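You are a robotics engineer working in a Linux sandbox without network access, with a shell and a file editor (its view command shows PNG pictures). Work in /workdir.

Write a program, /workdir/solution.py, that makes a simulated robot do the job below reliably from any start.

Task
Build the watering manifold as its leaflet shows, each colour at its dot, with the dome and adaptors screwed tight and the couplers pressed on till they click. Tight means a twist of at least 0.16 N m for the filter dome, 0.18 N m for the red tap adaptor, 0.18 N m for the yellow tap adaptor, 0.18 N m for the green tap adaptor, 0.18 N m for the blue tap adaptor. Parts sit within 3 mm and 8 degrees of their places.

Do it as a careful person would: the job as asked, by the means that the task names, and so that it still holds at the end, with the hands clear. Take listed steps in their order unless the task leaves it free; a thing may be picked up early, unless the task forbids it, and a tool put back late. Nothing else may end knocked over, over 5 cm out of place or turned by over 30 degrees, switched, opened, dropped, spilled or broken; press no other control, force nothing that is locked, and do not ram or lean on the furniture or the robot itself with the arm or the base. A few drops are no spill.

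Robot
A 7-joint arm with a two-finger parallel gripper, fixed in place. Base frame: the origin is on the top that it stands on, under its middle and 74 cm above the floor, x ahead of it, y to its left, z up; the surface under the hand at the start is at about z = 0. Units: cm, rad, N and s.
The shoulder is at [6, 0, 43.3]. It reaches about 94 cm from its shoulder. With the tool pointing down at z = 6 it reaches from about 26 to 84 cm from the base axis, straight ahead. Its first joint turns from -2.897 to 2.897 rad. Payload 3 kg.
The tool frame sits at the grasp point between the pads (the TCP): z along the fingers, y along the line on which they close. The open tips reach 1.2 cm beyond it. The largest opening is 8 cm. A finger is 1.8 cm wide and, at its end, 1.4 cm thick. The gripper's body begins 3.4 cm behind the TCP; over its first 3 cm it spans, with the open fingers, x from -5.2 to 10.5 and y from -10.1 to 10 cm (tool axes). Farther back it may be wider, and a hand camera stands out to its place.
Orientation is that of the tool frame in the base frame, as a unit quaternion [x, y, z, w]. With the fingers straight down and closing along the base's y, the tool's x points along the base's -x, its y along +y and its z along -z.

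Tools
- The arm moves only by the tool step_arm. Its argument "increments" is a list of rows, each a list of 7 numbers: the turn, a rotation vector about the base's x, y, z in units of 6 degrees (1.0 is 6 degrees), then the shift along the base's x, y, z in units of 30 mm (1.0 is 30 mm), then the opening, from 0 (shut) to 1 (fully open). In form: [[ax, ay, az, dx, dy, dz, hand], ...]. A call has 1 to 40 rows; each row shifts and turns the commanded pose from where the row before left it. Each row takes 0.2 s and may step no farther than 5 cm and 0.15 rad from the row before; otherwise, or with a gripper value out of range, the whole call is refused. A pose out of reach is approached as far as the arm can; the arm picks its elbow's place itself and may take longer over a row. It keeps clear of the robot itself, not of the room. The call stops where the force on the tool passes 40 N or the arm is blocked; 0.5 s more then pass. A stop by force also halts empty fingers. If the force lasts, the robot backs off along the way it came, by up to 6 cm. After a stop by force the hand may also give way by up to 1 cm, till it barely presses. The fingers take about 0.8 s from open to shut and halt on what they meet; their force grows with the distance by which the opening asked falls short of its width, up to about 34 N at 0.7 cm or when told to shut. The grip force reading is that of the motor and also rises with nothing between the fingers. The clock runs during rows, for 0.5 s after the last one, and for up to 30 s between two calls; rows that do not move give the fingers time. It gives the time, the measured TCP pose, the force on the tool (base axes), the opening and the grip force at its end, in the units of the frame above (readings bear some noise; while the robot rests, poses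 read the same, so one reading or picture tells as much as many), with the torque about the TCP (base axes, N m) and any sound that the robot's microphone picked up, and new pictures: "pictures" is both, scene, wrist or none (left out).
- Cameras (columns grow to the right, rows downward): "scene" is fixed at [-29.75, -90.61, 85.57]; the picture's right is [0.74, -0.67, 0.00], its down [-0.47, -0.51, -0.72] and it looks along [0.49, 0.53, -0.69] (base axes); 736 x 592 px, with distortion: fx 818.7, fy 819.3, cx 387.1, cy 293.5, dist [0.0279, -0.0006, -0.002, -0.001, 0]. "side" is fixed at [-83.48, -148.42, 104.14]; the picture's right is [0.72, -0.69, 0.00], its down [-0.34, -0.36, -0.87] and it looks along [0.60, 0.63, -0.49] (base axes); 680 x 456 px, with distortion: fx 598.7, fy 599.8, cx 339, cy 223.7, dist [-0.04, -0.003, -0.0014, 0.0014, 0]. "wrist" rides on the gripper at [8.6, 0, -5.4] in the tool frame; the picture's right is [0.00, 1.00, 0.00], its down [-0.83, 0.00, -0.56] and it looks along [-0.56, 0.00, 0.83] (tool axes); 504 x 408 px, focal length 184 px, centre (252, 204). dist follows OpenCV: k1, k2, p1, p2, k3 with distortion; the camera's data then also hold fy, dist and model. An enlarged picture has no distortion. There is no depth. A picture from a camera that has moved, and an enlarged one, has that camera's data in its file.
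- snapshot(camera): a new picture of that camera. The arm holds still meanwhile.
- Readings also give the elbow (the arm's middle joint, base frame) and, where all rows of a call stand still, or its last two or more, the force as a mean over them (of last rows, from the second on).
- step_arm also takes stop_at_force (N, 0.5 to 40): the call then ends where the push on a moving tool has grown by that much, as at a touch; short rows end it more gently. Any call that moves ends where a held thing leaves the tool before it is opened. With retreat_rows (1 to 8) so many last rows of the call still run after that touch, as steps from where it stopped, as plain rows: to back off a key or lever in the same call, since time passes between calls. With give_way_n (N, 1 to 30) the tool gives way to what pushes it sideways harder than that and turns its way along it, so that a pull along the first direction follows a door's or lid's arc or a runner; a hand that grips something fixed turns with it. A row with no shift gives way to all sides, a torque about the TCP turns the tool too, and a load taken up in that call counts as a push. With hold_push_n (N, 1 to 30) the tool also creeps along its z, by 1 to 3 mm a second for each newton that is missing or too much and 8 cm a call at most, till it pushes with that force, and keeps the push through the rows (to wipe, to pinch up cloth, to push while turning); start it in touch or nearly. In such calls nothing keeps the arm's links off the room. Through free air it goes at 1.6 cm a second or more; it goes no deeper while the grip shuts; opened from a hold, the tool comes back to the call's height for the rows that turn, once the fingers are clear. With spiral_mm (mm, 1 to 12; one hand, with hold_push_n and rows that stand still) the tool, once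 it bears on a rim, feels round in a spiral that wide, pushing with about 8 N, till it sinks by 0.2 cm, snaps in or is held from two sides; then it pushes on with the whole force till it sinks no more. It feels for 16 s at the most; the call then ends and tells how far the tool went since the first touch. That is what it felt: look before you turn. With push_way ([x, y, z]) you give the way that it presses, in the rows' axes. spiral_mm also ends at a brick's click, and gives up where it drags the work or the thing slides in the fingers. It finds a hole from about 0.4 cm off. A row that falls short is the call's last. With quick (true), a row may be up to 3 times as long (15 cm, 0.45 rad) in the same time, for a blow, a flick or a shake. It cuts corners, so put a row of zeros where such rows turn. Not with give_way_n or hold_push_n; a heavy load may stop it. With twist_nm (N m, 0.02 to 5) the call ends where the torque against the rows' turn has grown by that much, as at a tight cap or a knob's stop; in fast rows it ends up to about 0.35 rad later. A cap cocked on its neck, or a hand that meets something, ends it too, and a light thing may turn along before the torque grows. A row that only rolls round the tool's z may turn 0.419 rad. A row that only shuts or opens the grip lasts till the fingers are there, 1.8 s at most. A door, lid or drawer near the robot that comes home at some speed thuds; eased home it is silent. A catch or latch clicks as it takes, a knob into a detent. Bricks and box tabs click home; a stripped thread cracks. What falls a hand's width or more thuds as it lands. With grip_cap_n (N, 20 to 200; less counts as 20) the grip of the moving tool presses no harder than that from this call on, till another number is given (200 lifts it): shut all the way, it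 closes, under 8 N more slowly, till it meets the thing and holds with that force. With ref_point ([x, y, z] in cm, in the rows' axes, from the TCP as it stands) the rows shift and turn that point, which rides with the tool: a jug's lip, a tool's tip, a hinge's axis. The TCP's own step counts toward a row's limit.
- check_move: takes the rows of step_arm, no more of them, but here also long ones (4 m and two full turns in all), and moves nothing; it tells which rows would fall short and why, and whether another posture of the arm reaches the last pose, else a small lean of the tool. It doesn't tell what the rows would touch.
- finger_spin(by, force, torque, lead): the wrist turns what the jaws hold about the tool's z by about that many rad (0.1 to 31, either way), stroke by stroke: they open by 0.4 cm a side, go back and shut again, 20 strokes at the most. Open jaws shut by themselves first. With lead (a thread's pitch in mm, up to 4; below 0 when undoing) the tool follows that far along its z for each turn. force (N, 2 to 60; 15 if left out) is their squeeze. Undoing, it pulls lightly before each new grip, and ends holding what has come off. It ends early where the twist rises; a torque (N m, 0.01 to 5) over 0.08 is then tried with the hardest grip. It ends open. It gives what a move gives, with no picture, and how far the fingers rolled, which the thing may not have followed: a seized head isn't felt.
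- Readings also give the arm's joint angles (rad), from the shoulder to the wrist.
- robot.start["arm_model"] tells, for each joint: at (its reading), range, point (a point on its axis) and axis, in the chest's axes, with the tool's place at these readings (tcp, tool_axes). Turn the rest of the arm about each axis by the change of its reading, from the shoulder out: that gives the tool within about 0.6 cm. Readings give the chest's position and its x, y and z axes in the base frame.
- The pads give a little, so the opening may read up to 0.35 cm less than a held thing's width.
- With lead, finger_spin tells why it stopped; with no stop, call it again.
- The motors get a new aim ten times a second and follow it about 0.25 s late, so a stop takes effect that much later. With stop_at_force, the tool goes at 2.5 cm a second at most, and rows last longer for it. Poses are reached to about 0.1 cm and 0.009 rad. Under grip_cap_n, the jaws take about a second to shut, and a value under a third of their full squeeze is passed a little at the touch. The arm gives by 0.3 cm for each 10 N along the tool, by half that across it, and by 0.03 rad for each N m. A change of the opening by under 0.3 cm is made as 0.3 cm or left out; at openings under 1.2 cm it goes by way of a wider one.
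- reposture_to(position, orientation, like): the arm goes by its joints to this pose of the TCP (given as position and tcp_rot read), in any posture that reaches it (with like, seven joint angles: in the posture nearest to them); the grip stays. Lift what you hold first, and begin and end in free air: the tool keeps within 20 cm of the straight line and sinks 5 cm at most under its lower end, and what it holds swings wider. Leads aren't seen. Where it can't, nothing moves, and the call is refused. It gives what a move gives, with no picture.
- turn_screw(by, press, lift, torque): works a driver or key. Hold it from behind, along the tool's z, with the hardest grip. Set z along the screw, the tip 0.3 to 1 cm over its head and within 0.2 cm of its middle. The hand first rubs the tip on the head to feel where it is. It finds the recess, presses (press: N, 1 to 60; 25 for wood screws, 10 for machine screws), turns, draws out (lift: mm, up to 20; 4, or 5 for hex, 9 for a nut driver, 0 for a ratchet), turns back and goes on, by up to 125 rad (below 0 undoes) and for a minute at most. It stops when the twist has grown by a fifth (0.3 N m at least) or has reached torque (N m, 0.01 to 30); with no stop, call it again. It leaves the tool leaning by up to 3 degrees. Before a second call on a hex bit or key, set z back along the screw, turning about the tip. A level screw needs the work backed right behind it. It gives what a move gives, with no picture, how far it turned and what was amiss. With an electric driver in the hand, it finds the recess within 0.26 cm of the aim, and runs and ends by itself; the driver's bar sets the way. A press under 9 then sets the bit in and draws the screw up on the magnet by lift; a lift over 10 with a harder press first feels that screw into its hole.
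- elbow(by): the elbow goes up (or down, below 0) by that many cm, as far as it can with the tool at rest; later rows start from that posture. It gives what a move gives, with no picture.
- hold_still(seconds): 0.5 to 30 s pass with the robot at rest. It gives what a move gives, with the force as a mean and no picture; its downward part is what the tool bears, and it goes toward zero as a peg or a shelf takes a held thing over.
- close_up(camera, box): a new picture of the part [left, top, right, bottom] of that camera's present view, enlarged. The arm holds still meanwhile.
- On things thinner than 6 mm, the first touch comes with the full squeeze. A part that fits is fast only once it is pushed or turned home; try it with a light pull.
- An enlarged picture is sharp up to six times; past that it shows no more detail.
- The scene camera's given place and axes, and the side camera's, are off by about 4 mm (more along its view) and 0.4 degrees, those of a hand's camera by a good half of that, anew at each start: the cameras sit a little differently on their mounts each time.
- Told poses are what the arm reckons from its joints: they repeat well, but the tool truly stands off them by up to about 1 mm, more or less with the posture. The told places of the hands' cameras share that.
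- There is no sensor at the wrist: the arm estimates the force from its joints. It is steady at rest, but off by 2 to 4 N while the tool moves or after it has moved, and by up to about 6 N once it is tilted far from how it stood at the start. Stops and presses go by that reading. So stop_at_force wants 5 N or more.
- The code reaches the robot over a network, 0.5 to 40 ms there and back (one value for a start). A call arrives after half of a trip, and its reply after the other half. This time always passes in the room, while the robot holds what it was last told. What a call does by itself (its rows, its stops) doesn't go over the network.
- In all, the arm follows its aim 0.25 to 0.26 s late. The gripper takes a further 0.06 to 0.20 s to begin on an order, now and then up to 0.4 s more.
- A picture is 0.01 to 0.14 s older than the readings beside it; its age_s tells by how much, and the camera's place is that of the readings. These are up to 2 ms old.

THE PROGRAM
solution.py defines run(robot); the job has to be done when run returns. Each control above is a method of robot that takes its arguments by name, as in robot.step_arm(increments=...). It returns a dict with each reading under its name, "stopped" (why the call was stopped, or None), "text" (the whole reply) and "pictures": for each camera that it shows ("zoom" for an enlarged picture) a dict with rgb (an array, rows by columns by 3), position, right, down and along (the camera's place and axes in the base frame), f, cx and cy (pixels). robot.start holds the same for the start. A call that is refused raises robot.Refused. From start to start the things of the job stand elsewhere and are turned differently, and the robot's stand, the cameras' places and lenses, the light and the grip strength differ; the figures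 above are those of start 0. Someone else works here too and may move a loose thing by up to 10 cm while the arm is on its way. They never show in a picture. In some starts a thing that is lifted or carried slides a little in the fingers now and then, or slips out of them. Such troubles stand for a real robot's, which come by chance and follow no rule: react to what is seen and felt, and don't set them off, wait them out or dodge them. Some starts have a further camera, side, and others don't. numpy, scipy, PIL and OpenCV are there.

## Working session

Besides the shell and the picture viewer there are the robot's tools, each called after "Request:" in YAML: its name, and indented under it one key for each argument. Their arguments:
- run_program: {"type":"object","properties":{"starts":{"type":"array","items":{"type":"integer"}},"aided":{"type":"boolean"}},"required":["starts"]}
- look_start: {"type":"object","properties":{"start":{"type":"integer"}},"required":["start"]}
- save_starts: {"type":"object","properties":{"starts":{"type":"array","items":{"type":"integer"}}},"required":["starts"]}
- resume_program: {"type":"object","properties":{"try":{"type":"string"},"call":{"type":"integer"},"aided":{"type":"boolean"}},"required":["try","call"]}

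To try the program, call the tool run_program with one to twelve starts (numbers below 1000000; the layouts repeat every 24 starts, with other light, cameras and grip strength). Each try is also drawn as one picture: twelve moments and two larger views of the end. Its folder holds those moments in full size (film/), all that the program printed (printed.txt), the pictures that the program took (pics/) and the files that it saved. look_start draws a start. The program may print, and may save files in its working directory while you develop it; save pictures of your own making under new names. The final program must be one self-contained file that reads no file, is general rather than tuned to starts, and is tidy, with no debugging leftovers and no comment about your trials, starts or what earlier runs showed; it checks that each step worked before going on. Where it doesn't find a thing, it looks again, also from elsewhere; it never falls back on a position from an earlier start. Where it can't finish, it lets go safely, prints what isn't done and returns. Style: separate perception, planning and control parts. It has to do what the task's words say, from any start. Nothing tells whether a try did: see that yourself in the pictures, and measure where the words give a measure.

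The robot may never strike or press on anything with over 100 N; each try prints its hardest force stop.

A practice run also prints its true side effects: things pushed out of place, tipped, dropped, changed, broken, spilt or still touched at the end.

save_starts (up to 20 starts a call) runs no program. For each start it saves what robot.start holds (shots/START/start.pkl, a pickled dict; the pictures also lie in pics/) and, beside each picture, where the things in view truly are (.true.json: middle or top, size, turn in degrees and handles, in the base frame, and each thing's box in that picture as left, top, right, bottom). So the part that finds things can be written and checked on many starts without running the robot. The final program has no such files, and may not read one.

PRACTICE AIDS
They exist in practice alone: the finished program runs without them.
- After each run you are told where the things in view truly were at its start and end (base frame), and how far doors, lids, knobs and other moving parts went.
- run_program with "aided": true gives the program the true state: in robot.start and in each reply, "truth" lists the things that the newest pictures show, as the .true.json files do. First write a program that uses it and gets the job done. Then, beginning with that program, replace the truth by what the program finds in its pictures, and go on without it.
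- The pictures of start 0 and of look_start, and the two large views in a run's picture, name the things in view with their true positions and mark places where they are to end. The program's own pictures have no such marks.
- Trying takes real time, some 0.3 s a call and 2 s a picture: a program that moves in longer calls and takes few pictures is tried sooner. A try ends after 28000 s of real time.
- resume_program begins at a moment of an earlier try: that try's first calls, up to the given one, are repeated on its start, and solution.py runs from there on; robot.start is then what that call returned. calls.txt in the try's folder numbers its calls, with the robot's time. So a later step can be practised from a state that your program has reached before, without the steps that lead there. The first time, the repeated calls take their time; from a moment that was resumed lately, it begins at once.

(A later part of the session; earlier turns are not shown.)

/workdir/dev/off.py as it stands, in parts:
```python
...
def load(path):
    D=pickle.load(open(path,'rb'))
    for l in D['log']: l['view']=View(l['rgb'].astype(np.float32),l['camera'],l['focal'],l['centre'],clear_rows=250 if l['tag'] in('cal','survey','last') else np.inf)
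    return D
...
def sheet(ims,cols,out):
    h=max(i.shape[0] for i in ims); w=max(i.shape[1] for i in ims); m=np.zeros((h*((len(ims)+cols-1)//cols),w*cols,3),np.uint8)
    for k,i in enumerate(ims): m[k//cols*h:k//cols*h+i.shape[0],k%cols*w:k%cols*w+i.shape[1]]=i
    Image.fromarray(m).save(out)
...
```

Request:
run_program:
  starts: [168,169,170,171,172,173,174,175,176,177,178,179]

```text
start 168: the program ran to its end; ended at 1377 s after 944 calls; force stops 0; side effects: none; picture: runs/038_start168/film.png
truly, at the start (base frame, cm): watering manifold middle [39.4, -32.4, 3.8], turned -86.0 degrees; filter screen middle [25.7, -15.6, 3.0], turned 25.0 degrees; flow insert middle [26.9, -32.4, 1.3], turned 58.0 degrees; flow insert middle [21.5, -39.1, 1.3], turned 56.0 degrees; flow insert middle [24.3, -46.5, 1.3], turned 107.0 degrees; flow insert middle [42.0, -67.6, 1.3], turned -173.0 degrees; filter dome middle [47.3, -5.7, 2.4], turned -158.0 degrees; red tap adaptor middle [35.7, -3.8, 1.6], turned 82.0 degrees; red hose coupler middle [19.0, -59.6, 3.0], turned 155.0 degrees; yellow tap adaptor middle [10.1, -31.7, 1.6], turned -35.0 degrees; yellow hose coupler middle [27.5, -39.0, 1.5], turned 120.0 degrees; green tap adaptor middle [17.9, -5.1, 1.6], turned 34.0 degrees; green hose coupler middle [28.8, -74.2, 1.5], turned -102.0 degrees; blue tap adaptor middle [25.5, -23.2, 1.6], turned -151.0 degrees; blue hose coupler middle [16.7, -44.6, 1.5], turned 91.0 degrees; leaflet middle [57.9, -34.8, 13.3], turned -90.0 degrees
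truly, at the end (base frame, cm): watering manifold middle [39.3, -32.2, 3.8], turned -87.0 degrees; filter screen middle [38.6, -18.7, 9.0], turned -158.0 degrees; flow insert middle [39.0, -26.2, 7.5], turned 147.0 degrees; flow insert middle [39.4, -32.7, 7.5], turned 115.0 degrees; flow insert middle [39.8, -39.2, 7.5], turned -178.0 degrees; flow insert middle [40.1, -45.7, 7.5], turned -144.0 degrees; filter dome middle [38.6, -18.7, 9.5], turned -132.0 degrees; red tap adaptor middle [39.0, -26.2, 8.9], turned -30.0 degrees; red hose coupler middle [39.0, -26.2, 12.1], turned -159.0 degrees; yellow tap adaptor middle [39.3, -32.7, 8.9], turned -155.0 degrees; yellow hose coupler middle [39.3, -32.7, 12.1], turned -59.0 degrees; green tap adaptor middle [39.7, -39.2, 8.9], turned -105.0 degrees; green hose coupler middle [39.7, -39.2, 12.1], turned 25.0 degrees; blue tap adaptor middle [40.0, -45.7, 8.9], turned -148.0 degrees; blue hose coupler middle [40.0, -45.7, 12.1], turned -15.0 degrees; leaflet middle [57.9, -34.8, 13.3], turned -90.0 degrees
The manifold is built.

start 169: the program ran to its end; ended at 1531 s after 1054 calls; force stops 2, the hardest at 40 N; side effects: none; picture: runs/038_start169/film.png
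truly, at the start (base frame, cm): watering manifold middle [36.0, 40.4, 3.8], turned 1.0 degrees; filter screen middle [22.8, 16.4, 3.0], turned 77.0 degrees; flow insert middle [54.3, 23.5, 1.3], turned -13.0 degrees; flow insert middle [74.4, 39.2, 1.3], turned -43.0 degrees; flow insert middle [63.8, 43.9, 1.3], turned 89.0 degrees; flow insert middle [37.6, 29.7, 1.3], turned 63.0 degrees; filter dome middle [9.9, 39.4, 2.4], turned 70.0 degrees; red tap adaptor middle [-0.9, 27.6, 1.6], turned -113.0 degrees; red hose coupler middle [62.6, 17.2, 1.5], turned 155.0 degrees; yellow tap adaptor middle [26.6, 27.3, 1.6], turned -153.0 degrees; yellow hose coupler middle [35.1, 18.6, 1.5], turned -114.0 degrees; green tap adaptor middle [8.0, 26.2, 1.6], turned -159.0 degrees; green hose coupler middle [72.8, 21.7, 1.5], turned 56.0 degrees; blue tap adaptor middle [28.9, 17.3, 1.6], turned -80.0 degrees; blue hose coupler middle [46.0, 27.6, 1.5], turned -47.0 degrees; leaflet middle [34.8, 57.9, 13.3], turned 0.0 degrees
truly, at the end (base frame, cm): watering manifold middle [36.0, 40.4, 3.8], turned 1.0 degrees; filter screen middle [22.5, 40.3, 9.0], turned -58.0 degrees; flow insert middle [36.5, 40.4, 7.5], turned 15.0 degrees; flow insert middle [49.6, 40.5, 7.5], turned 0.0 degrees; flow insert middle [43.0, 40.5, 7.5], turned 103.0 degrees; flow insert middle [30.1, 40.4, 7.5], turned 33.0 degrees; filter dome middle [22.5, 40.2, 9.5], turned -60.0 degrees; red tap adaptor middle [30.0, 40.3, 8.9], turned 52.0 degrees; red hose coupler middle [30.0, 40.3, 12.1], turned 14.0 degrees; yellow tap adaptor middle [36.5, 40.4, 8.9], turned 75.0 degrees; yellow hose coupler middle [36.5, 40.4, 12.1], turned -77.0 degrees; green tap adaptor middle [43.0, 40.4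, 8.9], turned 31.0 degrees; green hose coupler middle [43.0, 40.4, 12.1], turned 72.0 degrees; blue tap adaptor middle [49.5, 40.5, 8.9], turned 77.0 degrees; blue hose coupler middle [49.5, 40.5, 12.1], turned 44.0 degrees; leaflet middle [34.8, 57.9, 13.3], turned 0.0 degrees
The manifold is built.

start 170: the program ran to its end; ended at 1636 s after 1129 calls; force stops 1, the hardest at 40 N; side effects: none; picture: runs/038_start170/film.png
truly, at the start (base frame, cm): watering manifold middle [40.2, -36.0, 3.8], turned -92.0 degrees; filter screen middle [29.5, -23.2, 3.0], turned -6.0 degrees; flow insert middle [12.5, -67.9, 1.3], turned 147.0 degrees; flow insert middle [54.2, -65.5, 1.3], turned 117.0 degrees; flow insert middle [29.4, -38.9, 1.3], turned 28.0 degrees; flow insert middle [46.3, -61.4, 1.3], turned 96.0 degrees; filter dome middle [48.7, 3.2, 2.4], turned -71.0 degrees; red tap adaptor middle [24.2, -5.3, 1.6], turned 90.0 degrees; red hose coupler middle [14.5, -52.7, 1.5], turned -163.0 degrees; yellow tap adaptor middle [15.5, -21.5, 1.6], turned 116.0 degrees; yellow hose coupler middle [20.3, -42.8, 1.5], turned -32.0 degrees; green tap adaptor middle [28.8, 4.8, 1.6], turned -149.0 degrees; green hose coupler middle [24.0, -62.5, 1.5], turned 108.0 degrees; blue tap adaptor middle [42.0, -10.6, 1.6], turned 146.0 degrees; blue hose coupler middle [27.7, -47.8, 1.5], turned -86.0 degrees; insert block middle [34.5, -61.3, 0.9], turned -90.0 degrees
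truly, at the end (base frame, cm): watering manifold middle [40.3, -35.8, 3.8], turned -92.0 degrees; filter screen middle [40.9, -22.4, 9.0], turned -6.0 degrees; flow insert middle [39.7, -49.4, 7.5], turned 173.0 degrees; flow insert middle [40.0, -42.9, 7.5], turned 52.0 degrees; flow insert middle [40.6, -29.9, 7.5], turned 13.0 degrees; flow insert middle [40.3, -36.4, 7.5], turned 111.0 degrees; filter dome middle [40.8, -22.3, 9.5], turned 147.0 degrees; red tap adaptor middle [40.5, -29.8, 8.9], turned -91.0 degrees; red hose coupler middle [40.5, -29.8, 12.1], turned -29.0 degrees; yellow tap adaptor middle [40.2, -36.3, 8.9], turned -116.0 degrees; yellow hose coupler middle [40.2, -36.3, 12.1], turned -20.0 degrees; green tap adaptor middle [40.0, -42.8, 8.9], turned -57.0 degrees; green hose coupler middle [40.0, -42.8, 12.1], turned -77.0 degrees; blue tap adaptor middle [39.7, -49.3, 8.9], turned -122.0 degrees; blue hose coupler middle [39.7, -49.3, 12.1], turned -47.0 degrees; insert block middle [34.5, -61.3, 0.9], turned -90.0 degrees
The manifold is built.

start 171: the program ran to its end; ended at 1705 s after 1114 calls; force stops 2, the hardest at 45 N; side effects: none; picture: runs/038_start171/film.png
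truly, at the start (base frame, cm): watering manifold middle [40.1, 3.0, 3.8], turned -90.0 degrees; filter screen middle [13.3, 40.8, 3.0], turned -97.0 degrees; flow insert middle [30.4, 6.7, 1.3], turned -43.0 degrees; flow insert middle [11.7, -31.2, 1.3], turned 79.0 degrees; flow insert middle [21.1, -28.5, 1.3], turned -29.0 degrees; flow insert middle [50.1, -19.1, 1.3], turned 143.0 degrees; filter dome middle [39.1, 46.1, 2.4], turned 119.0 degrees; red tap adaptor middle [21.7, 23.9, 2.5], turned -176.0 degrees; red hose coupler middle [22.6, -20.7, 1.5], turned -25.0 degrees; yellow tap adaptor middle [28.5, 15.4, 1.6], turned 75.0 degrees; yellow hose coupler middle [24.5, -3.8, 1.5], turned -33.0 degrees; green tap adaptor middle [23.7, 40.5, 1.6], turned -136.0 degrees; green hose coupler middle [28.9, -31.7, 1.5], turned -92.0 degrees; blue hose coupler middle [23.5, -10.9, 1.5], turned 162.0 degrees; insert block middle [34.5, -21.3, 0.9], turned -90.0 degrees; leaflet middle [56.9, 6.2, 13.3], turned -90.0 degrees
truly, at the end (base frame, cm): watering manifold middle [40.1, 3.1, 3.8], turned -91.0 degrees; filter screen middle [40.2, 16.6, 9.0], turned 98.0 degrees; flow insert middle [40.2, 9.1, 7.5], turned -103.0 degrees; flow insert middle [40.0, -10.5, 7.5], turned 168.0 degrees; flow insert middle [40.1, -3.9, 7.5], turned 75.0 degrees; flow insert middle [40.1, 2.6, 7.5], turned -125.0 degrees; filter dome middle [40.2, 16.6, 9.5], turned -156.0 degrees; red tap adaptor middle [40.1, 9.1, 8.9], turned 138.0 degrees; red hose coupler middle [40.1, 9.1, 12.1], turned 174.0 degrees; yellow tap adaptor middle [40.1, 2.6, 8.9], turned -3.0 degrees; yellow hose coupler middle [40.1, 2.6, 12.1], turned 37.0 degrees; green tap adaptor middle [40.0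, -3.9, 8.9], turned -73.0 degrees; green hose coupler middle [40.0, -3.9, 12.1], turned 25.0 degrees; blue tap adaptor middle [39.9, -10.4, 8.9], turned -166.0 degrees; blue hose coupler middle [39.9, -10.4, 12.1], turned 171.0 degrees; insert block middle [34.5, -21.3, 0.9], turned -90.0 degrees
truly, parts that move: rubbish wheelie bin lid turns from 0 (shut) to 110 (open) degrees: -0 at the start, -0 to -0 on the way, -0 at the end
The manifold is built.

start 172: the program ran to its end; ended at 1477 s after 994 calls; force stops 0; side effects: none; picture: runs/038_start172/film.png
truly, at the start (base frame, cm): watering manifold middle [46.5, -8.7, 3.8], turned -141.0 degrees; filter screen middle [58.9, 22.7, 3.0], turned 29.0 degrees; flow insert middle [29.5, -22.3, 1.3], turned 3.0 degrees; flow insert middle [33.5, 0.6, 1.3], turned 135.0 degrees; flow insert middle [9.0, -31.0, 1.3], turned 25.0 degrees; flow insert middle [4.9, -35.4, 1.3], turned 58.0 degrees; filter dome middle [63.0, 15.7, 2.4], turned 73.0 degrees; red tap adaptor middle [49.9, 14.1, 1.6], turned 50.0 degrees; red hose coupler middle [17.0, -6.3, 1.5], turned 167.0 degrees; yellow tap adaptor middle [30.9, 10.1, 1.6], turned 49.0 degrees; yellow hose coupler middle [23.5, -11.3, 1.5], turned -64.0 degrees; green tap adaptor middle [45.9, 20.8, 1.6], turned -84.0 degrees; green hose coupler middle [5.6, -19.4, 1.5], turned -167.0 degrees; blue tap adaptor middle [38.5, 10.5, 2.5], turned 122.0 degrees; blue hose coupler middle [14.9, -15.8, 1.5], turned 77.0 degrees; leaflet middle [56.4, -25.5, 13.3], turned -135.0 degrees
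truly, at the end (base frame, cm): watering manifold middle [46.5, -8.8, 3.8], turned -141.0 degrees; filter screen middle [57.0, -0.3, 9.0], turned -165.0 degrees; flow insert middle [51.2, -5.0, 7.5], turned 180.0 degrees; flow insert middle [41.1, -13.2, 7.5], turned 98.0 degrees; flow insert middle [36.0, -17.3, 7.5], turned 132.0 degrees; filter dome middle [57.0, -0.3, 9.5], turned 160.0 degrees; red tap adaptor middle [51.1, -5.0, 8.9], turned 151.0 degrees; red hose coupler middle [51.1, -5.0, 12.1], turned -10.0 degrees; yellow tap adaptor middle [46.1, -9.1, 8.9], turned 18.0 degrees; yellow hose coupler middle [46.1, -9.1, 12.1], turned 30.0 degrees; green tap adaptor middle [41.0, -13.2, 8.9], turned -43.0 degrees; green hose coupler middle [41.0, -13.2, 12.1], turned 72.0 degrees; blue tap adaptor middle [36.0, -17.2, 8.9], turned 125.0 degrees; blue hose coupler middle [36.0, -17.2, 12.1], turned 6.0 degrees; leaflet middle [56.4, -25.5, 13.3], turned -135.0 degrees; insert block middle [19.9, -28.9, 0.9], turned -135.0 degrees
The manifold is built.

start 173: the program ran to its end; ended at 1499 s after 1056 calls; force stops 1, the hardest at 40 N; side effects: none; picture: runs/038_start173/film.png
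truly, at the start (base frame, cm): watering manifold middle [39.5, 37.3, 3.8], turned -90.0 degrees; filter screen middle [29.9, 68.5, 3.0], turned 33.0 degrees; flow insert middle [23.4, -5.6, 1.3], turned -149.0 degrees; flow insert middle [56.7, 9.1, 1.3], turned 123.0 degrees; flow insert middle [43.0, 5.7, 1.3], turned -118.0 degrees; flow insert middle [27.5, 36.6, 1.3], turned -63.0 degrees; filter dome middle [43.9, 69.4, 2.4], turned 4.0 degrees; red tap adaptor middle [17.7, 60.5, 1.6], turned -74.0 degrees; red hose coupler middle [18.5, 0.8, 1.5], turned 127.0 degrees; yellow tap adaptor middle [23.6, 42.9, 1.6], turned 16.0 degrees; yellow hose coupler middle [24.7, 28.6, 1.5], turned -30.0 degrees; green tap adaptor middle [10.6, 60.4, 2.5], turned 179.0 degrees; green hose coupler middle [40.2, -3.9, 1.5], turned -171.0 degrees; blue tap adaptor middle [34.5, 59.5, 1.6], turned 168.0 degrees; blue hose coupler middle [20.4, 20.8, 1.5], turned 72.0 degrees; insert block middle [34.5, 8.7, 0.9], turned -90.0 degrees
truly, at the end (base frame, cm): watering manifold middle [39.5, 37.2, 3.8], turned -90.0 degrees; filter screen middle [39.6, 50.6, 9.0], turned -72.0 degrees; flow insert middle [39.4, 23.7, 7.5], turned 30.0 degrees; flow insert middle [39.5, 30.2, 7.5], turned -86.0 degrees; flow insert middle [39.6, 36.7, 7.5], turned -88.0 degrees; flow insert middle [39.6, 43.2, 7.5], turned -108.0 degrees; filter dome middle [39.6, 50.7, 9.5], turned 166.0 degrees; red tap adaptor middle [39.5, 43.2, 8.9], turned 89.0 degrees; red hose coupler middle [39.5, 43.2, 12.1], turned -15.0 degrees; yellow tap adaptor middle [39.5, 36.7, 8.9], turned 35.0 degrees; yellow hose coupler middle [39.5, 36.7, 12.1], turned 115.0 degrees; green tap adaptor middle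 [39.5, 30.2, 8.9], turned 149.0 degrees; green hose coupler middle [39.5, 30.2, 12.1], turned 85.0 degrees; blue tap adaptor middle [39.4, 23.7, 8.9], turned -2.0 degrees; blue hose coupler middle [39.4, 23.7, 12.1], turned -151.0 degrees; leaflet middle [57.3, 34.9, 13.3], turned -91.0 degrees
The manifold is built.

start 174: the program ran to its end; ended at 1693 s after 1117 calls; force stops 1, the hardest at 40 N; side effects: none; picture: runs/038_start174/film.png
truly, at the start (base frame, cm): watering manifold middle [38.6, -18.1, 3.8], turned -134.0 degrees; filter screen middle [57.6, 18.4, 3.0], turned -143.0 degrees; flow insert middle [14.6, -23.0, 1.3], turned 89.0 degrees; flow insert middle [2.0, -46.9, 1.3], turned -98.0 degrees; flow insert middle [22.5, -12.1, 1.3], turned 147.0 degrees; flow insert middle [10.0, -43.0, 1.3], turned 45.0 degrees; filter dome middle [57.8, 2.8, 2.4], turned 99.0 degrees; red tap adaptor middle [35.6, 17.0, 1.6], turned 154.0 degrees; red hose coupler middle [7.9, -18.5, 1.5], turned -94.0 degrees; yellow tap adaptor middle [38.6, 4.7, 1.6], turned -46.0 degrees; yellow hose coupler middle [32.2, -3.5, 1.5], turned -19.0 degrees; green tap adaptor middle [41.2, 23.7, 1.6], turned 70.0 degrees; green hose coupler middle [3.5, -26.2, 3.0], turned 155.0 degrees; blue tap adaptor middle [48.1, 5.2, 1.6], turned 21.0 degrees; blue hose coupler middle [17.0, -16.1, 1.5], turned 56.0 degrees
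truly, at the end (base frame, cm): watering manifold middle [38.5, -17.9, 3.8], turned -135.0 degrees; filter screen middle [48.1, -8.4, 9.0], turned -39.0 degrees; flow insert middle [38.2, -18.3, 7.5], turned 13.0 degrees; flow insert middle [29.0, -27.5, 7.5], turned -39.0 degrees; flow insert middle [42.8, -13.7, 7.5], turned -125.0 degrees; flow insert middle [33.6, -22.9, 7.5], turned 103.0 degrees; filter dome middle [48.0, -8.4, 9.5], turned 164.0 degrees; red tap adaptor middle [42.7, -13.7, 8.9], turned 122.0 degrees; red hose coupler middle [42.7, -13.7, 12.1], turned 30.0 degrees; yellow tap adaptor middle [38.1, -18.3, 8.9], turned -71.0 degrees; yellow hose coupler middle [38.1, -18.3, 12.1], turned -101.0 degrees; green tap adaptor middle [33.5, -22.9, 8.9], turned -13.0 degrees; green hose coupler middle [33.5, -22.9, 12.1], turned 5.0 degrees; blue tap adaptor middle [28.9, -27.5, 8.9], turned -151.0 degrees; blue hose coupler middle [28.9, -27.5, 12.1], turned -15.0 degrees; insert block middle [16.4, -32.4, 0.9], turned -135.0 degrees
The manifold is built.

start 175: the program ran to its end; ended at 1410 s after 1004 calls; force stops 0; side effects: none; picture: runs/038_start175/film.png
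truly, at the start (base frame, cm): watering manifold middle [39.5, -34.9, 3.8], turned -90.0 degrees; filter screen middle [41.7, -0.6, 3.0], turned -173.0 degrees; flow insert middle [39.0, -69.6, 1.3], turned -179.0 degrees; flow insert middle [21.4, -75.9, 1.3], turned 21.0 degrees; flow insert middle [25.7, -39.1, 1.3], turned 83.0 degrees; flow insert middle [22.1, -43.4, 1.3], turned 18.0 degrees; filter dome middle [26.3, -7.8, 2.4], turned 163.0 degrees; red tap adaptor middle [8.1, -19.7, 1.6], turned -100.0 degrees; red hose coupler middle [17.5, -53.9, 1.5], turned -13.0 degrees; yellow tap adaptor middle [17.2, -27.3, 1.6], turned -164.0 degrees; yellow hose coupler middle [17.1, -34.1, 1.5], turned -23.0 degrees; green tap adaptor middle [26.4, 6.1, 1.6], turned 64.0 degrees; green hose coupler middle [23.6, -63.3, 1.5], turned -175.0 degrees; blue tap adaptor middle [24.6, -29.5, 1.6], turned 88.0 degrees; blue hose coupler middle [29.3, -46.1, 1.5], turned 98.0 degrees; insert block middle [34.5, -61.3, 0.9], turned -90.0 degrees
truly, at the end (base frame, cm): watering manifold middle [39.4, -34.7, 3.8], turned -90.0 degrees; filter screen middle [39.4, -21.2, 9.0], turned 112.0 degrees; flow insert middle [39.5, -41.8, 7.5], turned -150.0 degrees; flow insert middle [39.5, -48.3, 7.5], turned 93.0 degrees; flow insert middle [39.5, -28.7, 7.5], turned 126.0 degrees; flow insert middle [39.5, -35.2, 7.5], turned 49.0 degrees; filter dome middle [39.4, -21.2, 9.5], turned 134.0 degrees; red tap adaptor middle [39.4, -28.7, 8.9], turned -71.0 degrees; red hose coupler middle [39.4, -28.7, 12.1], turned -180.0 degrees; yellow tap adaptor middle [39.4, -35.2, 8.9], turned -103.0 degrees; yellow hose coupler middle [39.4, -35.2, 12.1], turned -44.0 degrees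; green tap adaptor middle [39.5, -41.7, 8.9], turned -35.0 degrees; green hose coupler middle [39.5, -41.7, 12.1], turned -30.0 degrees; blue tap adaptor middle [39.5, -48.2, 8.9], turned -162.0 degrees; blue hose coupler middle [39.5, -48.2, 12.1], turned -31.0 degrees; leaflet middle [57.4, -34.4, 13.3], turned -89.0 degrees
The manifold is built.

start 176: the program ran to its end; ended at 1468 s after 1049 calls; force stops 2, the hardest at 40 N; side effects: none; picture: runs/038_start176/film.png
truly, at the start (base frame, cm): watering manifold middle [33.4, 40.0, 3.8], turned -1.0 degrees; filter screen middle [29.6, 23.3, 3.0], turned 79.0 degrees; flow insert middle [49.0, 23.4, 1.3], turned -7.0 degrees; flow insert middle [75.1, 35.8, 1.3], turned -145.0 degrees; flow insert middle [74.9, 44.7, 1.3], turned 169.0 degrees; flow insert middle [62.3, 50.8, 1.3], turned -158.0 degrees; filter dome middle [7.8, 34.4, 2.4], turned -52.0 degrees; red tap adaptor middle [22.4, 8.4, 1.6], turned -180.0 degrees; red hose coupler middle [61.1, 25.9, 1.5], turned 61.0 degrees; yellow tap adaptor middle [22.6, 29.0, 1.6], turned -159.0 degrees; yellow hose coupler middle [42.8, 24.6, 1.5], turned -86.0 degrees; green tap adaptor middle [-4.5, 26.4, 1.6], turned -51.0 degrees; green hose coupler middle [69.4, 24.7, 1.5], turned -127.0 degrees; blue tap adaptor middle [29.4, 17.3, 1.6], turned 25.0 degrees; blue hose coupler middle [52.4, 17.8, 3.0], turned -89.0 degrees; leaflet middle [34.8, 57.9, 13.3], turned 0.0 degrees
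truly, at the end (base frame, cm): watering manifold middle [33.3, 40.0, 3.8], turned -2.0 degrees; filter screen middle [19.9, 40.3, 9.0], turned -86.0 degrees; flow insert middle [27.3, 40.2, 7.5], turned 52.0 degrees; flow insert middle [46.8, 39.6, 7.5], turned -100.0 degrees; flow insert middle [40.3, 39.8, 7.5], turned 61.0 degrees; flow insert middle [33.8, 40.0, 7.5], turned -143.0 degrees; filter dome middle [19.8, 40.4, 9.5], turned -109.0 degrees; red tap adaptor middle [27.3, 40.1, 8.9], turned 9.0 degrees; red hose coupler middle [27.3, 40.1, 12.1], turned 99.0 degrees; yellow tap adaptor middle [33.8, 39.9, 8.9], turned -41.0 degrees; yellow hose coupler middle [33.8, 39.9, 12.1], turned -29.0 degrees; green tap adaptor middle [40.3, 39.8, 8.9], turned 41.0 degrees; green hose coupler middle [40.3, 39.8, 12.1], turned 16.0 degrees; blue tap adaptor middle [46.8, 39.6, 8.9], turned -90.0 degrees; blue hose coupler middle [46.8, 39.6, 12.1], turned -29.0 degrees; leaflet middle [34.8, 57.9, 13.3], turned 0.0 degrees
The manifold is built.

start 177: the program ran to its end; ended at 2368 s after 1465 calls; force stops 0; side effects: mf adaptor red on the floor; picture: runs/038_start177/film.png
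truly, at the start (base frame, cm): watering manifold middle [38.7, -29.6, 3.8], turned -87.0 degrees; filter screen middle [23.6, -29.8, 3.0], turned -167.0 degrees; flow insert middle [17.3, -68.3, 1.3], turned 7.0 degrees; flow insert middle [51.5, -67.1, 1.3], turned 57.0 degrees; flow insert middle [27.1, -53.7, 1.3], turned 34.0 degrees; flow insert middle [22.5, -59.1, 1.3], turned -136.0 degrees; filter dome middle [29.0, 0.4, 2.4], turned -163.0 degrees; red tap adaptor middle [6.7, -22.1, 1.6], turned -57.0 degrees; red hose coupler middle [16.2, -53.7, 3.0], turned -175.0 degrees; yellow tap adaptor middle [15.7, -20.1, 1.6], turned 37.0 degrees; yellow hose coupler middle [22.2, -36.3, 1.5], turned 96.0 degrees; green tap adaptor middle [18.9, -2.1, 1.6], turned -83.0 degrees; green hose coupler middle [11.1, -61.7, 3.0], turned 173.0 degrees; blue tap adaptor middle [27.3, -22.4, 1.6], turned -28.0 degrees; blue hose coupler middle [21.7, -49.4, 3.0], turned 167.0 degrees; leaflet middle [57.9, -34.8, 13.3], turned -90.0 degrees
truly, at the end (base frame, cm): watering manifold middle [38.7, -29.4, 3.8], turned -87.0 degrees; filter screen middle [38.2, -16.0, 9.0], turned -4.0 degrees; flow insert middle [39.4, -43.0, 7.5], turned 36.0 degrees; flow insert middle [39.1, -36.5, 7.5], turned 16.0 degrees; flow insert middle [38.5, -23.5, 7.6], turned 50.0 degrees; flow insert middle [38.8, -30.0, 7.5], turned -107.0 degrees; filter dome middle [38.1, -16.0, 9.5], turned 143.0 degrees; red tap adaptor middle [32.4, -27.7, -72.4], turned -61.0 degrees; red hose coupler middle [16.2, -53.7, 3.0], turned -175.0 degrees; yellow tap adaptor middle [38.7, -29.9, 8.9], turned -164.0 degrees; yellow hose coupler middle [22.2, -36.3, 1.5], turned 96.0 degrees; green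 tap adaptor middle [39.0, -36.4, 8.9], turned -96.0 degrees; green hose coupler middle [11.1, -61.7, 3.0], turned 173.0 degrees; blue tap adaptor middle [39.3, -42.9, 8.9], turned -7.0 degrees; blue hose coupler middle [21.7, -49.4, 3.0], turned 167.0 degrees; insert block middle [34.5, -61.3, 0.9], turned -90.0 degrees
Stopped, because red tap adaptor: the part is nowhere to be seen. Not done: red tap adaptor, red hose coupler, yellow hose coupler, green hose coupler, blue hose coupler.

start 178: the program ran to its end; ended at 1764 s after 1156 calls; force stops 0; side effects: none; picture: runs/038_start178/film.png
truly, at the start (base frame, cm): watering manifold middle [55.3, -1.5, 3.8], turned -138.0 degrees; filter screen middle [58.5, 20.5, 3.0], turned 14.0 degrees; flow insert middle [49.4, 9.2, 1.3], turned 153.0 degrees; flow insert middle [27.5, 4.9, 1.3], turned -41.0 degrees; flow insert middle [39.4, -31.5, 1.3], turned -1.0 degrees; flow insert middle [32.6, -27.2, 1.3], turned 161.0 degrees; filter dome middle [74.3, 19.7, 2.4], turned 84.0 degrees; red tap adaptor middle [58.9, 29.7, 1.6], turned 129.0 degrees; red hose coupler middle [21.6, -14.9, 1.5], turned -44.0 degrees; yellow tap adaptor middle [39.3, 21.3, 1.6], turned -153.0 degrees; yellow hose coupler middle [36.7, -0.9, 3.0], turned 107.0 degrees; green tap adaptor middle [53.3, 41.8, 1.6], turned -121.0 degrees; green hose coupler middle [16.2, -25.5, 1.5], turned 70.0 degrees; blue tap adaptor middle [53.3, 27.7, 1.6], turned -40.0 degrees; blue hose coupler middle [25.6, -7.4, 1.5], turned 167.0 degrees; leaflet middle [65.8, -16.0, 13.3], turned -135.0 degrees
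truly, at the end (base frame, cm): watering manifold middle [55.2, -1.6, 3.8], turned -138.0 degrees; filter screen middle [65.2, 7.5, 9.0], turned -124.0 degrees; flow insert middle [59.6, 2.4, 7.5], turned 97.0 degrees; flow insert middle [54.9, -2.0, 7.5], turned 48.0 degrees; flow insert middle [45.3, -10.7, 7.5], turned 28.0 degrees; flow insert middle [50.1, -6.3, 7.5], turned -155.0 degrees; filter dome middle [65.2, 7.5, 9.5], turned -169.0 degrees; red tap adaptor middle [59.6, 2.5, 8.9], turned 109.0 degrees; red hose coupler middle [59.6, 2.5, 12.1], turned 26.0 degrees; yellow tap adaptor middle [54.8, -1.9, 8.9], turned -12.0 degrees; yellow hose coupler middle [54.8, -1.9, 12.1], turned 107.0 degrees; green tap adaptor middle [50.0, -6.3, 8.9], turned 32.0 degrees; green hose coupler middle [50.0, -6.3, 12.1], turned 30.0 degrees; blue tap adaptor middle [45.2, -10.7, 8.9], turned 3.0 degrees; blue hose coupler middle [45.2, -10.7, 12.1], turned 54.0 degrees; leaflet middle [65.8, -16.0, 13.3], turned -135.0 degrees
The manifold is built.

start 179: the program ran to its end; ended at 1682 s after 1109 calls; force stops 0; side effects: none; picture: runs/038_start179/film.png
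truly, at the start (base frame, cm): watering manifold middle [39.0, 15.2, 3.8], turned -90.0 degrees; filter screen middle [42.1, 49.2, 3.0], turned -40.0 degrees; flow insert middle [26.8, -3.0, 1.3], turned 87.0 degrees; flow insert middle [38.7, -23.1, 1.3], turned 24.0 degrees; flow insert middle [29.7, 9.3, 1.3], turned -56.0 degrees; flow insert middle [52.0, -11.3, 1.3], turned 137.0 degrees; filter dome middle [34.2, 37.6, 3.2], turned 174.0 degrees; red tap adaptor middle [20.6, 35.3, 1.6], turned -6.0 degrees; red hose coupler middle [16.4, -9.0, 1.5], turned -50.0 degrees; yellow tap adaptor middle [29.4, 30.0, 1.6], turned -81.0 degrees; yellow hose coupler middle [21.6, 15.9, 1.5], turned 10.0 degrees; green tap adaptor middle [20.3, 45.4, 1.6], turned 109.0 degrees; green hose coupler middle [20.2, -19.0, 1.5], turned 108.0 degrees; blue tap adaptor middle [20.5, 27.6, 1.6], turned -10.0 degrees; blue hose coupler middle [24.7, -10.0, 1.5], turned -71.0 degrees; leaflet middle [57.9, 15.2, 13.3], turned -90.0 degrees
truly, at the end (base frame, cm): watering manifold middle [39.0, 15.2, 3.8], turned -90.0 degrees; filter screen middle [39.1, 28.7, 9.0], turned -116.0 degrees; flow insert middle [39.1, 14.7, 7.5], turned 11.0 degrees; flow insert middle [39.0, 1.7, 7.5], turned 38.0 degrees; flow insert middle [39.1, 21.2, 7.5], turned -117.0 degrees; flow insert middle [39.1, 8.2, 7.5], turned 116.0 degrees; filter dome middle [39.1, 28.7, 9.5], turned -141.0 degrees; red tap adaptor middle [39.1, 21.2, 8.9], turned 139.0 degrees; red hose coupler middle [39.1, 21.2, 12.1], turned 15.0 degrees; yellow tap adaptor middle [39.0, 14.7, 8.9], turned 5.0 degrees; yellow hose coupler middle [39.0, 14.7, 12.1], turned -139.0 degrees; green tap adaptor middle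 [39.0, 8.2, 8.9], turned 62.0 degrees; green hose coupler middle [39.0, 8.2, 12.1], turned 100.0 degrees; blue tap adaptor middle [39.0, 1.7, 8.9], turned -82.0 degrees; blue hose coupler middle [39.0, 1.7, 12.1], turned -150.0 degrees; insert block middle [34.5, -11.3, 0.9], turned -90.0 degrees
The manifold is built.
```

```bash
cd /workdir; md5sum solution.py; d=runs/038_start177; cat $d/printed.txt; ls $d/film; python3 - <<'E'
import json,glob,os,numpy as np
for f in sorted(glob.glob('/workdir/runs/038_start177/pics/*_wrist.json'),key=lambda f:int(os.path.basename(f).split('_')[0])):
    j=json.load(open(f)); j=j.get('camera',j) if isinstance(j.get('camera'),dict) else j
    print(os.path.basename(f)[:-11],np.round(j['position']).astype(int).tolist(),end='; ')
E
```

```text
8239e00b3e8546f9252d101e4789651c  solution.py
Stopped, because red tap adaptor: the part is nowhere to be seen. Not done: red tap adaptor, red hose coupler, yellow hose coupler, green hose coupler, blue hose coupler.
00_0s.png
01_42s.png
02_132s.png
03_215s.png
04_339s.png
05_525s.png
06_800s.png
07_994s.png
08_1223s.png
09_1506s.png
10_2057s.png
11_2368s.png
000 [40, -2, 33]; 005 [27, -33, 22]; 009 [31, -27, 22]; 015 [31, -40, 22]; 020 [41, -37, 22]; 028 [32, -14, 34]; 031 [31, -56, 34]; 035 [47, -18, 34]; 056 [27, -12, 35]; 066 [8, -41, 34]; 082 [7, -63, 34]; 092 [29, -63, 34]; 098 [39, -35, 30]; 111 [32, -30, 17]; 126 [30, -14, 20]; 134 [30, -14, 21]; 141 [25, -1, 18]; 170 [13, -36, 19]; 193 [10, -47, 17]; 211 [30, -16, 25]; 260 [32, -10, 26]; 266 [23, -46, 15]; 281 [33, -18, 23]; 307 [33, -18, 24]; 312 [17, -53, 15]; 328 [31, -28, 23]; 356 [31, -28, 24]; 363 [53, -73, 16]; 386 [21, -53, 15]; 398 [33, -43, 23]; 426 [33, -43, 24]; 432 [9, -69, 15]; 447 [32, -47, 23]; 475 [32, -47, 24]; 482 [11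, -31, 8]; 497 [0, -45, 29]; 501 [3, -41, 31]; 507 [13, -38, 30]; 512 [7, -47, 29]; 515 [-4, -44, 30]; 518 [15, -45, 30]; 523 [5, -28, 30]; 526 [19, -28, 30]; 531 [1, -39, 30]; 535 [15, -39, 30]; 544 [29, -25, 30]; 550 [33, -28, 30]; 555 [29, -39, 30]; 561 [29, -21, 30]; 566 [29, -33, 30]; 572 [6, -54, 30]; 577 [20, -54, 30]; 582 [33, -26, 30]; 586 [37, -7, 30]; 589 [38, -26, 30]; 597 [29, -53, 30]; 602 [39, -20, 30]; 608 [43, -11, 30]; 611 [44, -31, 30]; 619 [43, -39, 30]; 623 [43, -7, 30]; 626 [10, -72, 30]; 630 [20, -68, 30]; 636 [43, 3, 30]; 639 [36, 3, 31]; 643 [43, -53, 30]; 647 [29, -67, 30]; 652 [47, 0, 30]; 657 [37, -66, 29]; 661 [46, -7, 30]; 665 [46, -57, 29]; 672 [48, 2, 30]; 678 [53, -70, 31]; 683 [7, -47, 29]; 691 [7, -26, 19]; 711 [6, -34, 19]; 733 [12, -47, 14]; 747 [33, -36, 22]; 795 [30, -30, 23]; 801 [19, -2, 19]; 826 [40, -3, 8]; 831 [41, -3, 8]; 852 [34, -1, 14]; 870 [32, -32, 22]; 915 [37, -28, 24]; 921 [19, -17, 14]; 945 [53, 4, 8]; 970 [34, -8, 14]; 988 [31, -41, 22]; 1035 [35, -36, 23]; 1038 [33, 2, 30]; 1042 [47, -12, 30]; 1045 [51, 2, 30]; 1048 [53, -7, 30]; 1051 [48, -2, 30]; 1054 [40, -13, 29]; 1057 [38, -26, 30]; 1061 [48, -2, 30]; 1065 [37, -24, 30]; 1068 [37, 2, 37]; 1071 [43, -11, 30]; 1074 [42, -2, 26]; 1077 [37, -21, 30]; 1082 [44, -40, 30]; 1085 [40, -41, 29]; 1088 [43, -48, 29]; 1091 [21, -32, 29]; 1094 [24, -44, 30]; 1098 [44, -52, 30]; 1101 [26, -47, 30]; 1104 [15, -45, 30]; 1109 [-3, -28, 30]; 1112 [38, -40, 30]; 1117 [29, -39, 30]; 1126 [-6, -39, 30]; 1130 [6, -44, 30]; 1136 [34, -68, 30]; 1139 [29, -73, 30]; 1142 [-9, -49, 30]; 1145 [44, -63, 29]; 1148 [5, -63, 30]; 1159 [-4, -72, 30]; 1164 [39, -70, 30]; 1169 [20, -72, 30]; 1176 [53, -70, 30]; 1179 [15, -85, 30]; 1183 [-8, -72, 30]; 1189 [42, -14, 30]; 1192 [48, -15, 36]; 1195 [51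, 2, 30]; 1200 [34, 1, 37]; 1203 [35, -7, 31]; 1207 [48, -2, 30]; 1210 [42, -15, 35]; 1213 [52, -23, 30]; 1217 [46, -13, 29]; 1220 [40, -29, 29]; 1223 [42, -1, 35]; 1226 [48, -30, 30]; 1230 [48, 2, 30]; 1233 [37, -21, 30]; 1237 [49, -20, 30]; 1241 [25, -25, 30]; 1249 [43, -25, 30]; 1252 [11, -28, 30]; 1256 [20, -30, 30]; 1263 [39, -32, 30]; 1269 [34, -31, 30]; 1274 [15, -43, 30]; 1278 [1, -29, 31]; 1281 [48, -40, 30]; 1287 [38, -44, 30]; 1293 [-7, -35, 30]; 1296 [25, -49, 30]; 1303 [48, -54, 30]; 1307 [38, -58, 30]; 1310 [1, -39, 30]; 1316 [47, -63, 30]; 1319 [6, -68, 30]; 1332 [-4, -72, 30]; 1340 [39, -70, 30]; 1344 [33, -84, 31]; 1348 [53, -70, 30]; 1352 [10, -68, 30]; 1364 [1, -64, 36]; 1368 [1, -64, 36]; 1376 [52, -4, 30]; 1379 [55, -4, 36]; 1383 [34, -3, 30]; 1387 [42, -16, 29]; 1390 [52, -12, 30]; 1393 [54, 1, 36]; 1396 [48, -7, 24]; 1400 [37, -28, 36]; 1403 [46, -13, 29]; 1406 [40, -22, 31]; 1409 [33, 0, 30]; 1412 [49, -10, 36]; 1416 [48, 2, 30]; 1419 [37, -16, 37]; 1422 [39, -20, 30]; 1425 [24, -30, 30]; 1430 [48, -26, 30]; 1433 [22, -25, 30]; 1437 [24, -26, 30]; 1442 [50, -32, 30]; 1449 [24, -42, 30]; 1453 [10, -44, 30]; 1461 [-3, -28, 30]; 1464 [32, -43, 36]; 1467 [12, -49, 26]; 1478 [-10, -41, 29]; 1482 [10, -58, 30]; 1489 [38, -72, 30]; 1492 [29, -76, 29]; 1495 [1, -59, 30]; 1500 [44, -63, 29]; 1503 [10, -54, 30]; 1514 [11, -63, 30]; 1518 [43, -61, 35]; 1521 [34, -68, 30]; 1525 [40, -67, 24]; 1528 [15, -67, 30]; 1533 [1, -64, 29]; 
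```

View /workdir/runs/038_start177/film.png

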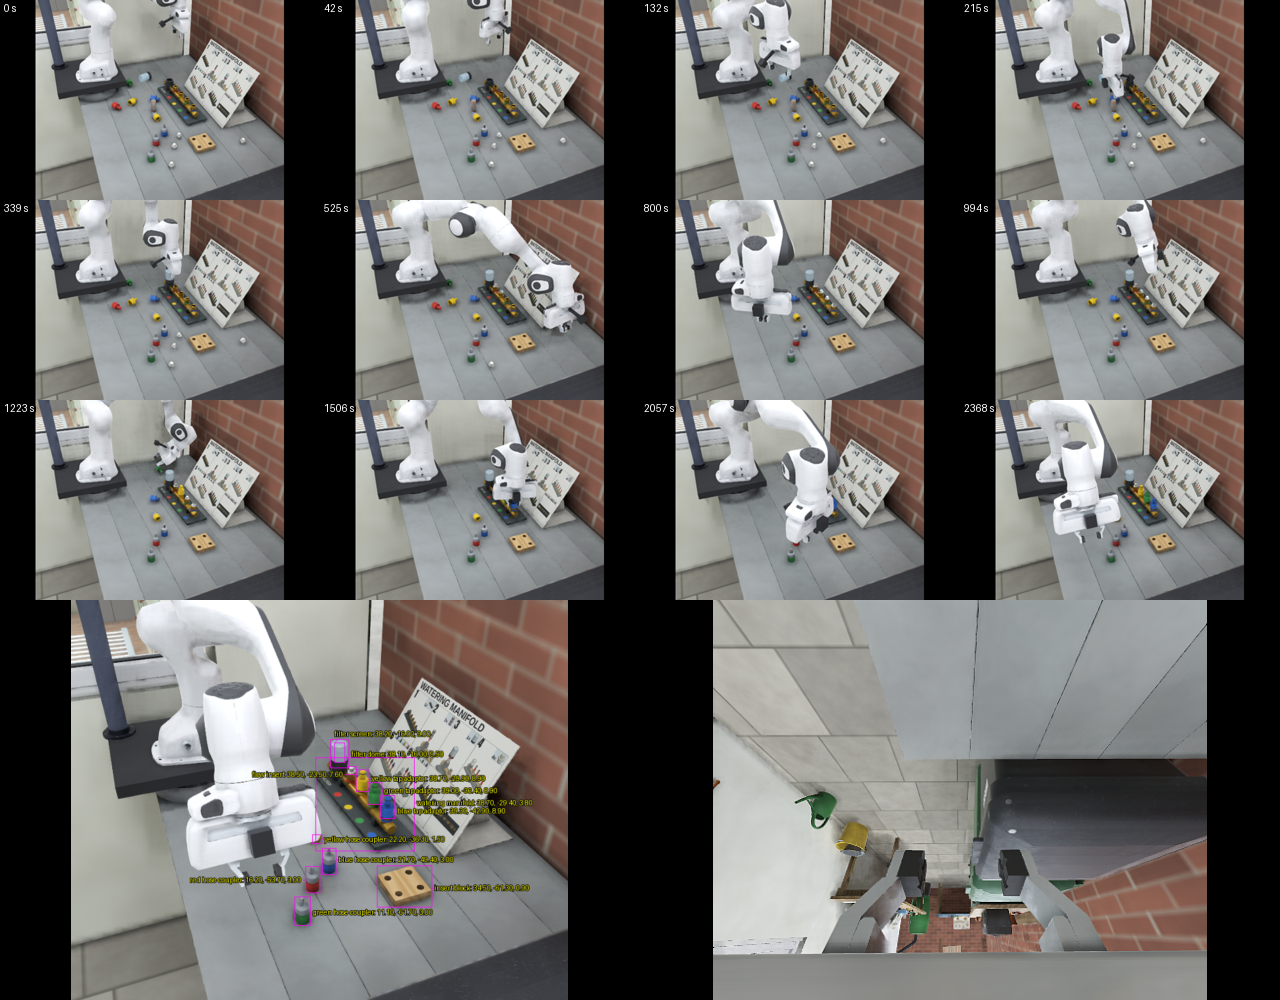

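```bash
cd /workdir; d=runs/038_start177; ls $d/pics | sort -n | awk -F_ '$1>=470 && $1<=515' | grep png | tr '\n' ' '; echo; sed -n 415,480p $d/calls.txt | tr '\n' ';'; cd dev; cat > t81.py <<'E'
from off import *
import json,os
R='/workdir/runs/038_start177/pics/'
ims=[]
for f in sorted(glob.glob(R+'*.png'),key=lambda f:int(os.path.basename(f).split('_')[0])):
    n=os.path.basename(f); k=int(n.split('_')[0])
    if not (476<=k<=502 or k in (28,56)): continue
    j=json.load(open(f[:-4]+'.json')); j=j.get('camera',j) if isinstance(j.get('camera'),dict) else j
    print(n,np.round(j['position'],1),np.round(j['along'],2),np.round(j['right'],2))
    im=np.ascontiguousarray(np.array(Image.open(f).convert('RGB').resize((504,408))))
    cv2.putText(im,n,(3,14),0,.5,(255,255,0)); ims.append(im)
sheet(ims[:9],3,'m2.png')
E
python3 t81.py
```

```text
474_zoom.png 475_wrist.png 481_zoom.png 482_wrist.png 497_wrist.png 501_wrist.png 502_zoom.png 503_zoom.png 504_zoom.png 507_wrist.png 512_wrist.png 515_wrist.png 
415 610.5 s step_arm;416 611.1 s step_arm;417 611.9 s step_arm;418 612.6 s step_arm;419 613.3 s step_arm;420 614.0 s step_arm;421 614.7 s step_arm;422 615.4 s step_arm;423 616.1 s step_arm;424 616.8 s step_arm;425 617.5 s step_arm;426 618.4 s step_arm;427 619.9 s step_arm;428 619.9 s close_up;429 619.9 s snapshot;430 622.0 s step_arm;431 623.4 s reposture_to;432 625.3 s reposture_to;433 627.1 s reposture_to;434 627.8 s step_arm;435 627.8 s close_up;436 627.8 s snapshot;437 630.7 s step_arm;438 633.6 s step_arm;439 635.2 s step_arm;440 636.4 s step_arm;441 637.5 s reposture_to;442 638.7 s reposture_to;443 640.0 s reposture_to;444 641.2 s reposture_to;445 642.5 s reposture_to;446 643.4 s step_arm;447 644.6 s step_arm;448 647.0 s reposture_to;449 647.7 s step_arm;450 647.7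 s snapshot;451 650.7 s reposture_to;452 653.4 s reposture_to;453 654.1 s step_arm;454 654.1 s snapshot;455 654.3 s close_up;456 660.0 s close_up;457 665.7 s close_up;458 674.0 s reposture_to;459 675.4 s step_arm;460 675.4 s snapshot;461 678.2 s reposture_to;462 680.7 s reposture_to;463 681.4 s step_arm;464 681.4 s snapshot;465 683.0 s reposture_to;466 683.8 s step_arm;467 683.8 s snapshot;468 685.3 s reposture_to;469 686.0 s step_arm;470 686.0 s snapshot;471 686.3 s close_up;472 692.1 s reposture_to;473 694.6 s reposture_to;474 695.3 s step_arm;475 695.3 s snapshot;476 697.3 s reposture_to;477 698.0 s step_arm;478 698.0 s snapshot;479 698.2 s close_up;480 700.7 s close_up;028_wrist.png [ 31.5 -14.1  33.8] [ 0.56  0.   -0.83] [-0.  1. -0.]
056_wrist.png [ 26.9 -11.7  34.8] [ 0.21 -0.12 -0.97] [0.5  0.87 0.  ]
481_zoom.png [ 11.5 -31.1   8.2] [-0.44  0.83 -0.34] [-0.89 -0.46 -0.  ]
482_wrist.png [ 11.5 -31.1   8.2] [-0.44  0.83 -0.34] [-0.89 -0.46 -0.  ]
497_wrist.png [  0.2 -44.8  28.7] [ 0.4   0.7  -0.58] [-0.87  0.5   0.  ]
501_wrist.png [  2.8 -40.6  30.5] [-0.12 -0.21 -0.97] [ 0.87 -0.5  -0.  ]
502_zoom.png [  2.8 -40.6  30.5] [-0.12 -0.21 -0.97] [ 0.87 -0.5  -0.  ]
```

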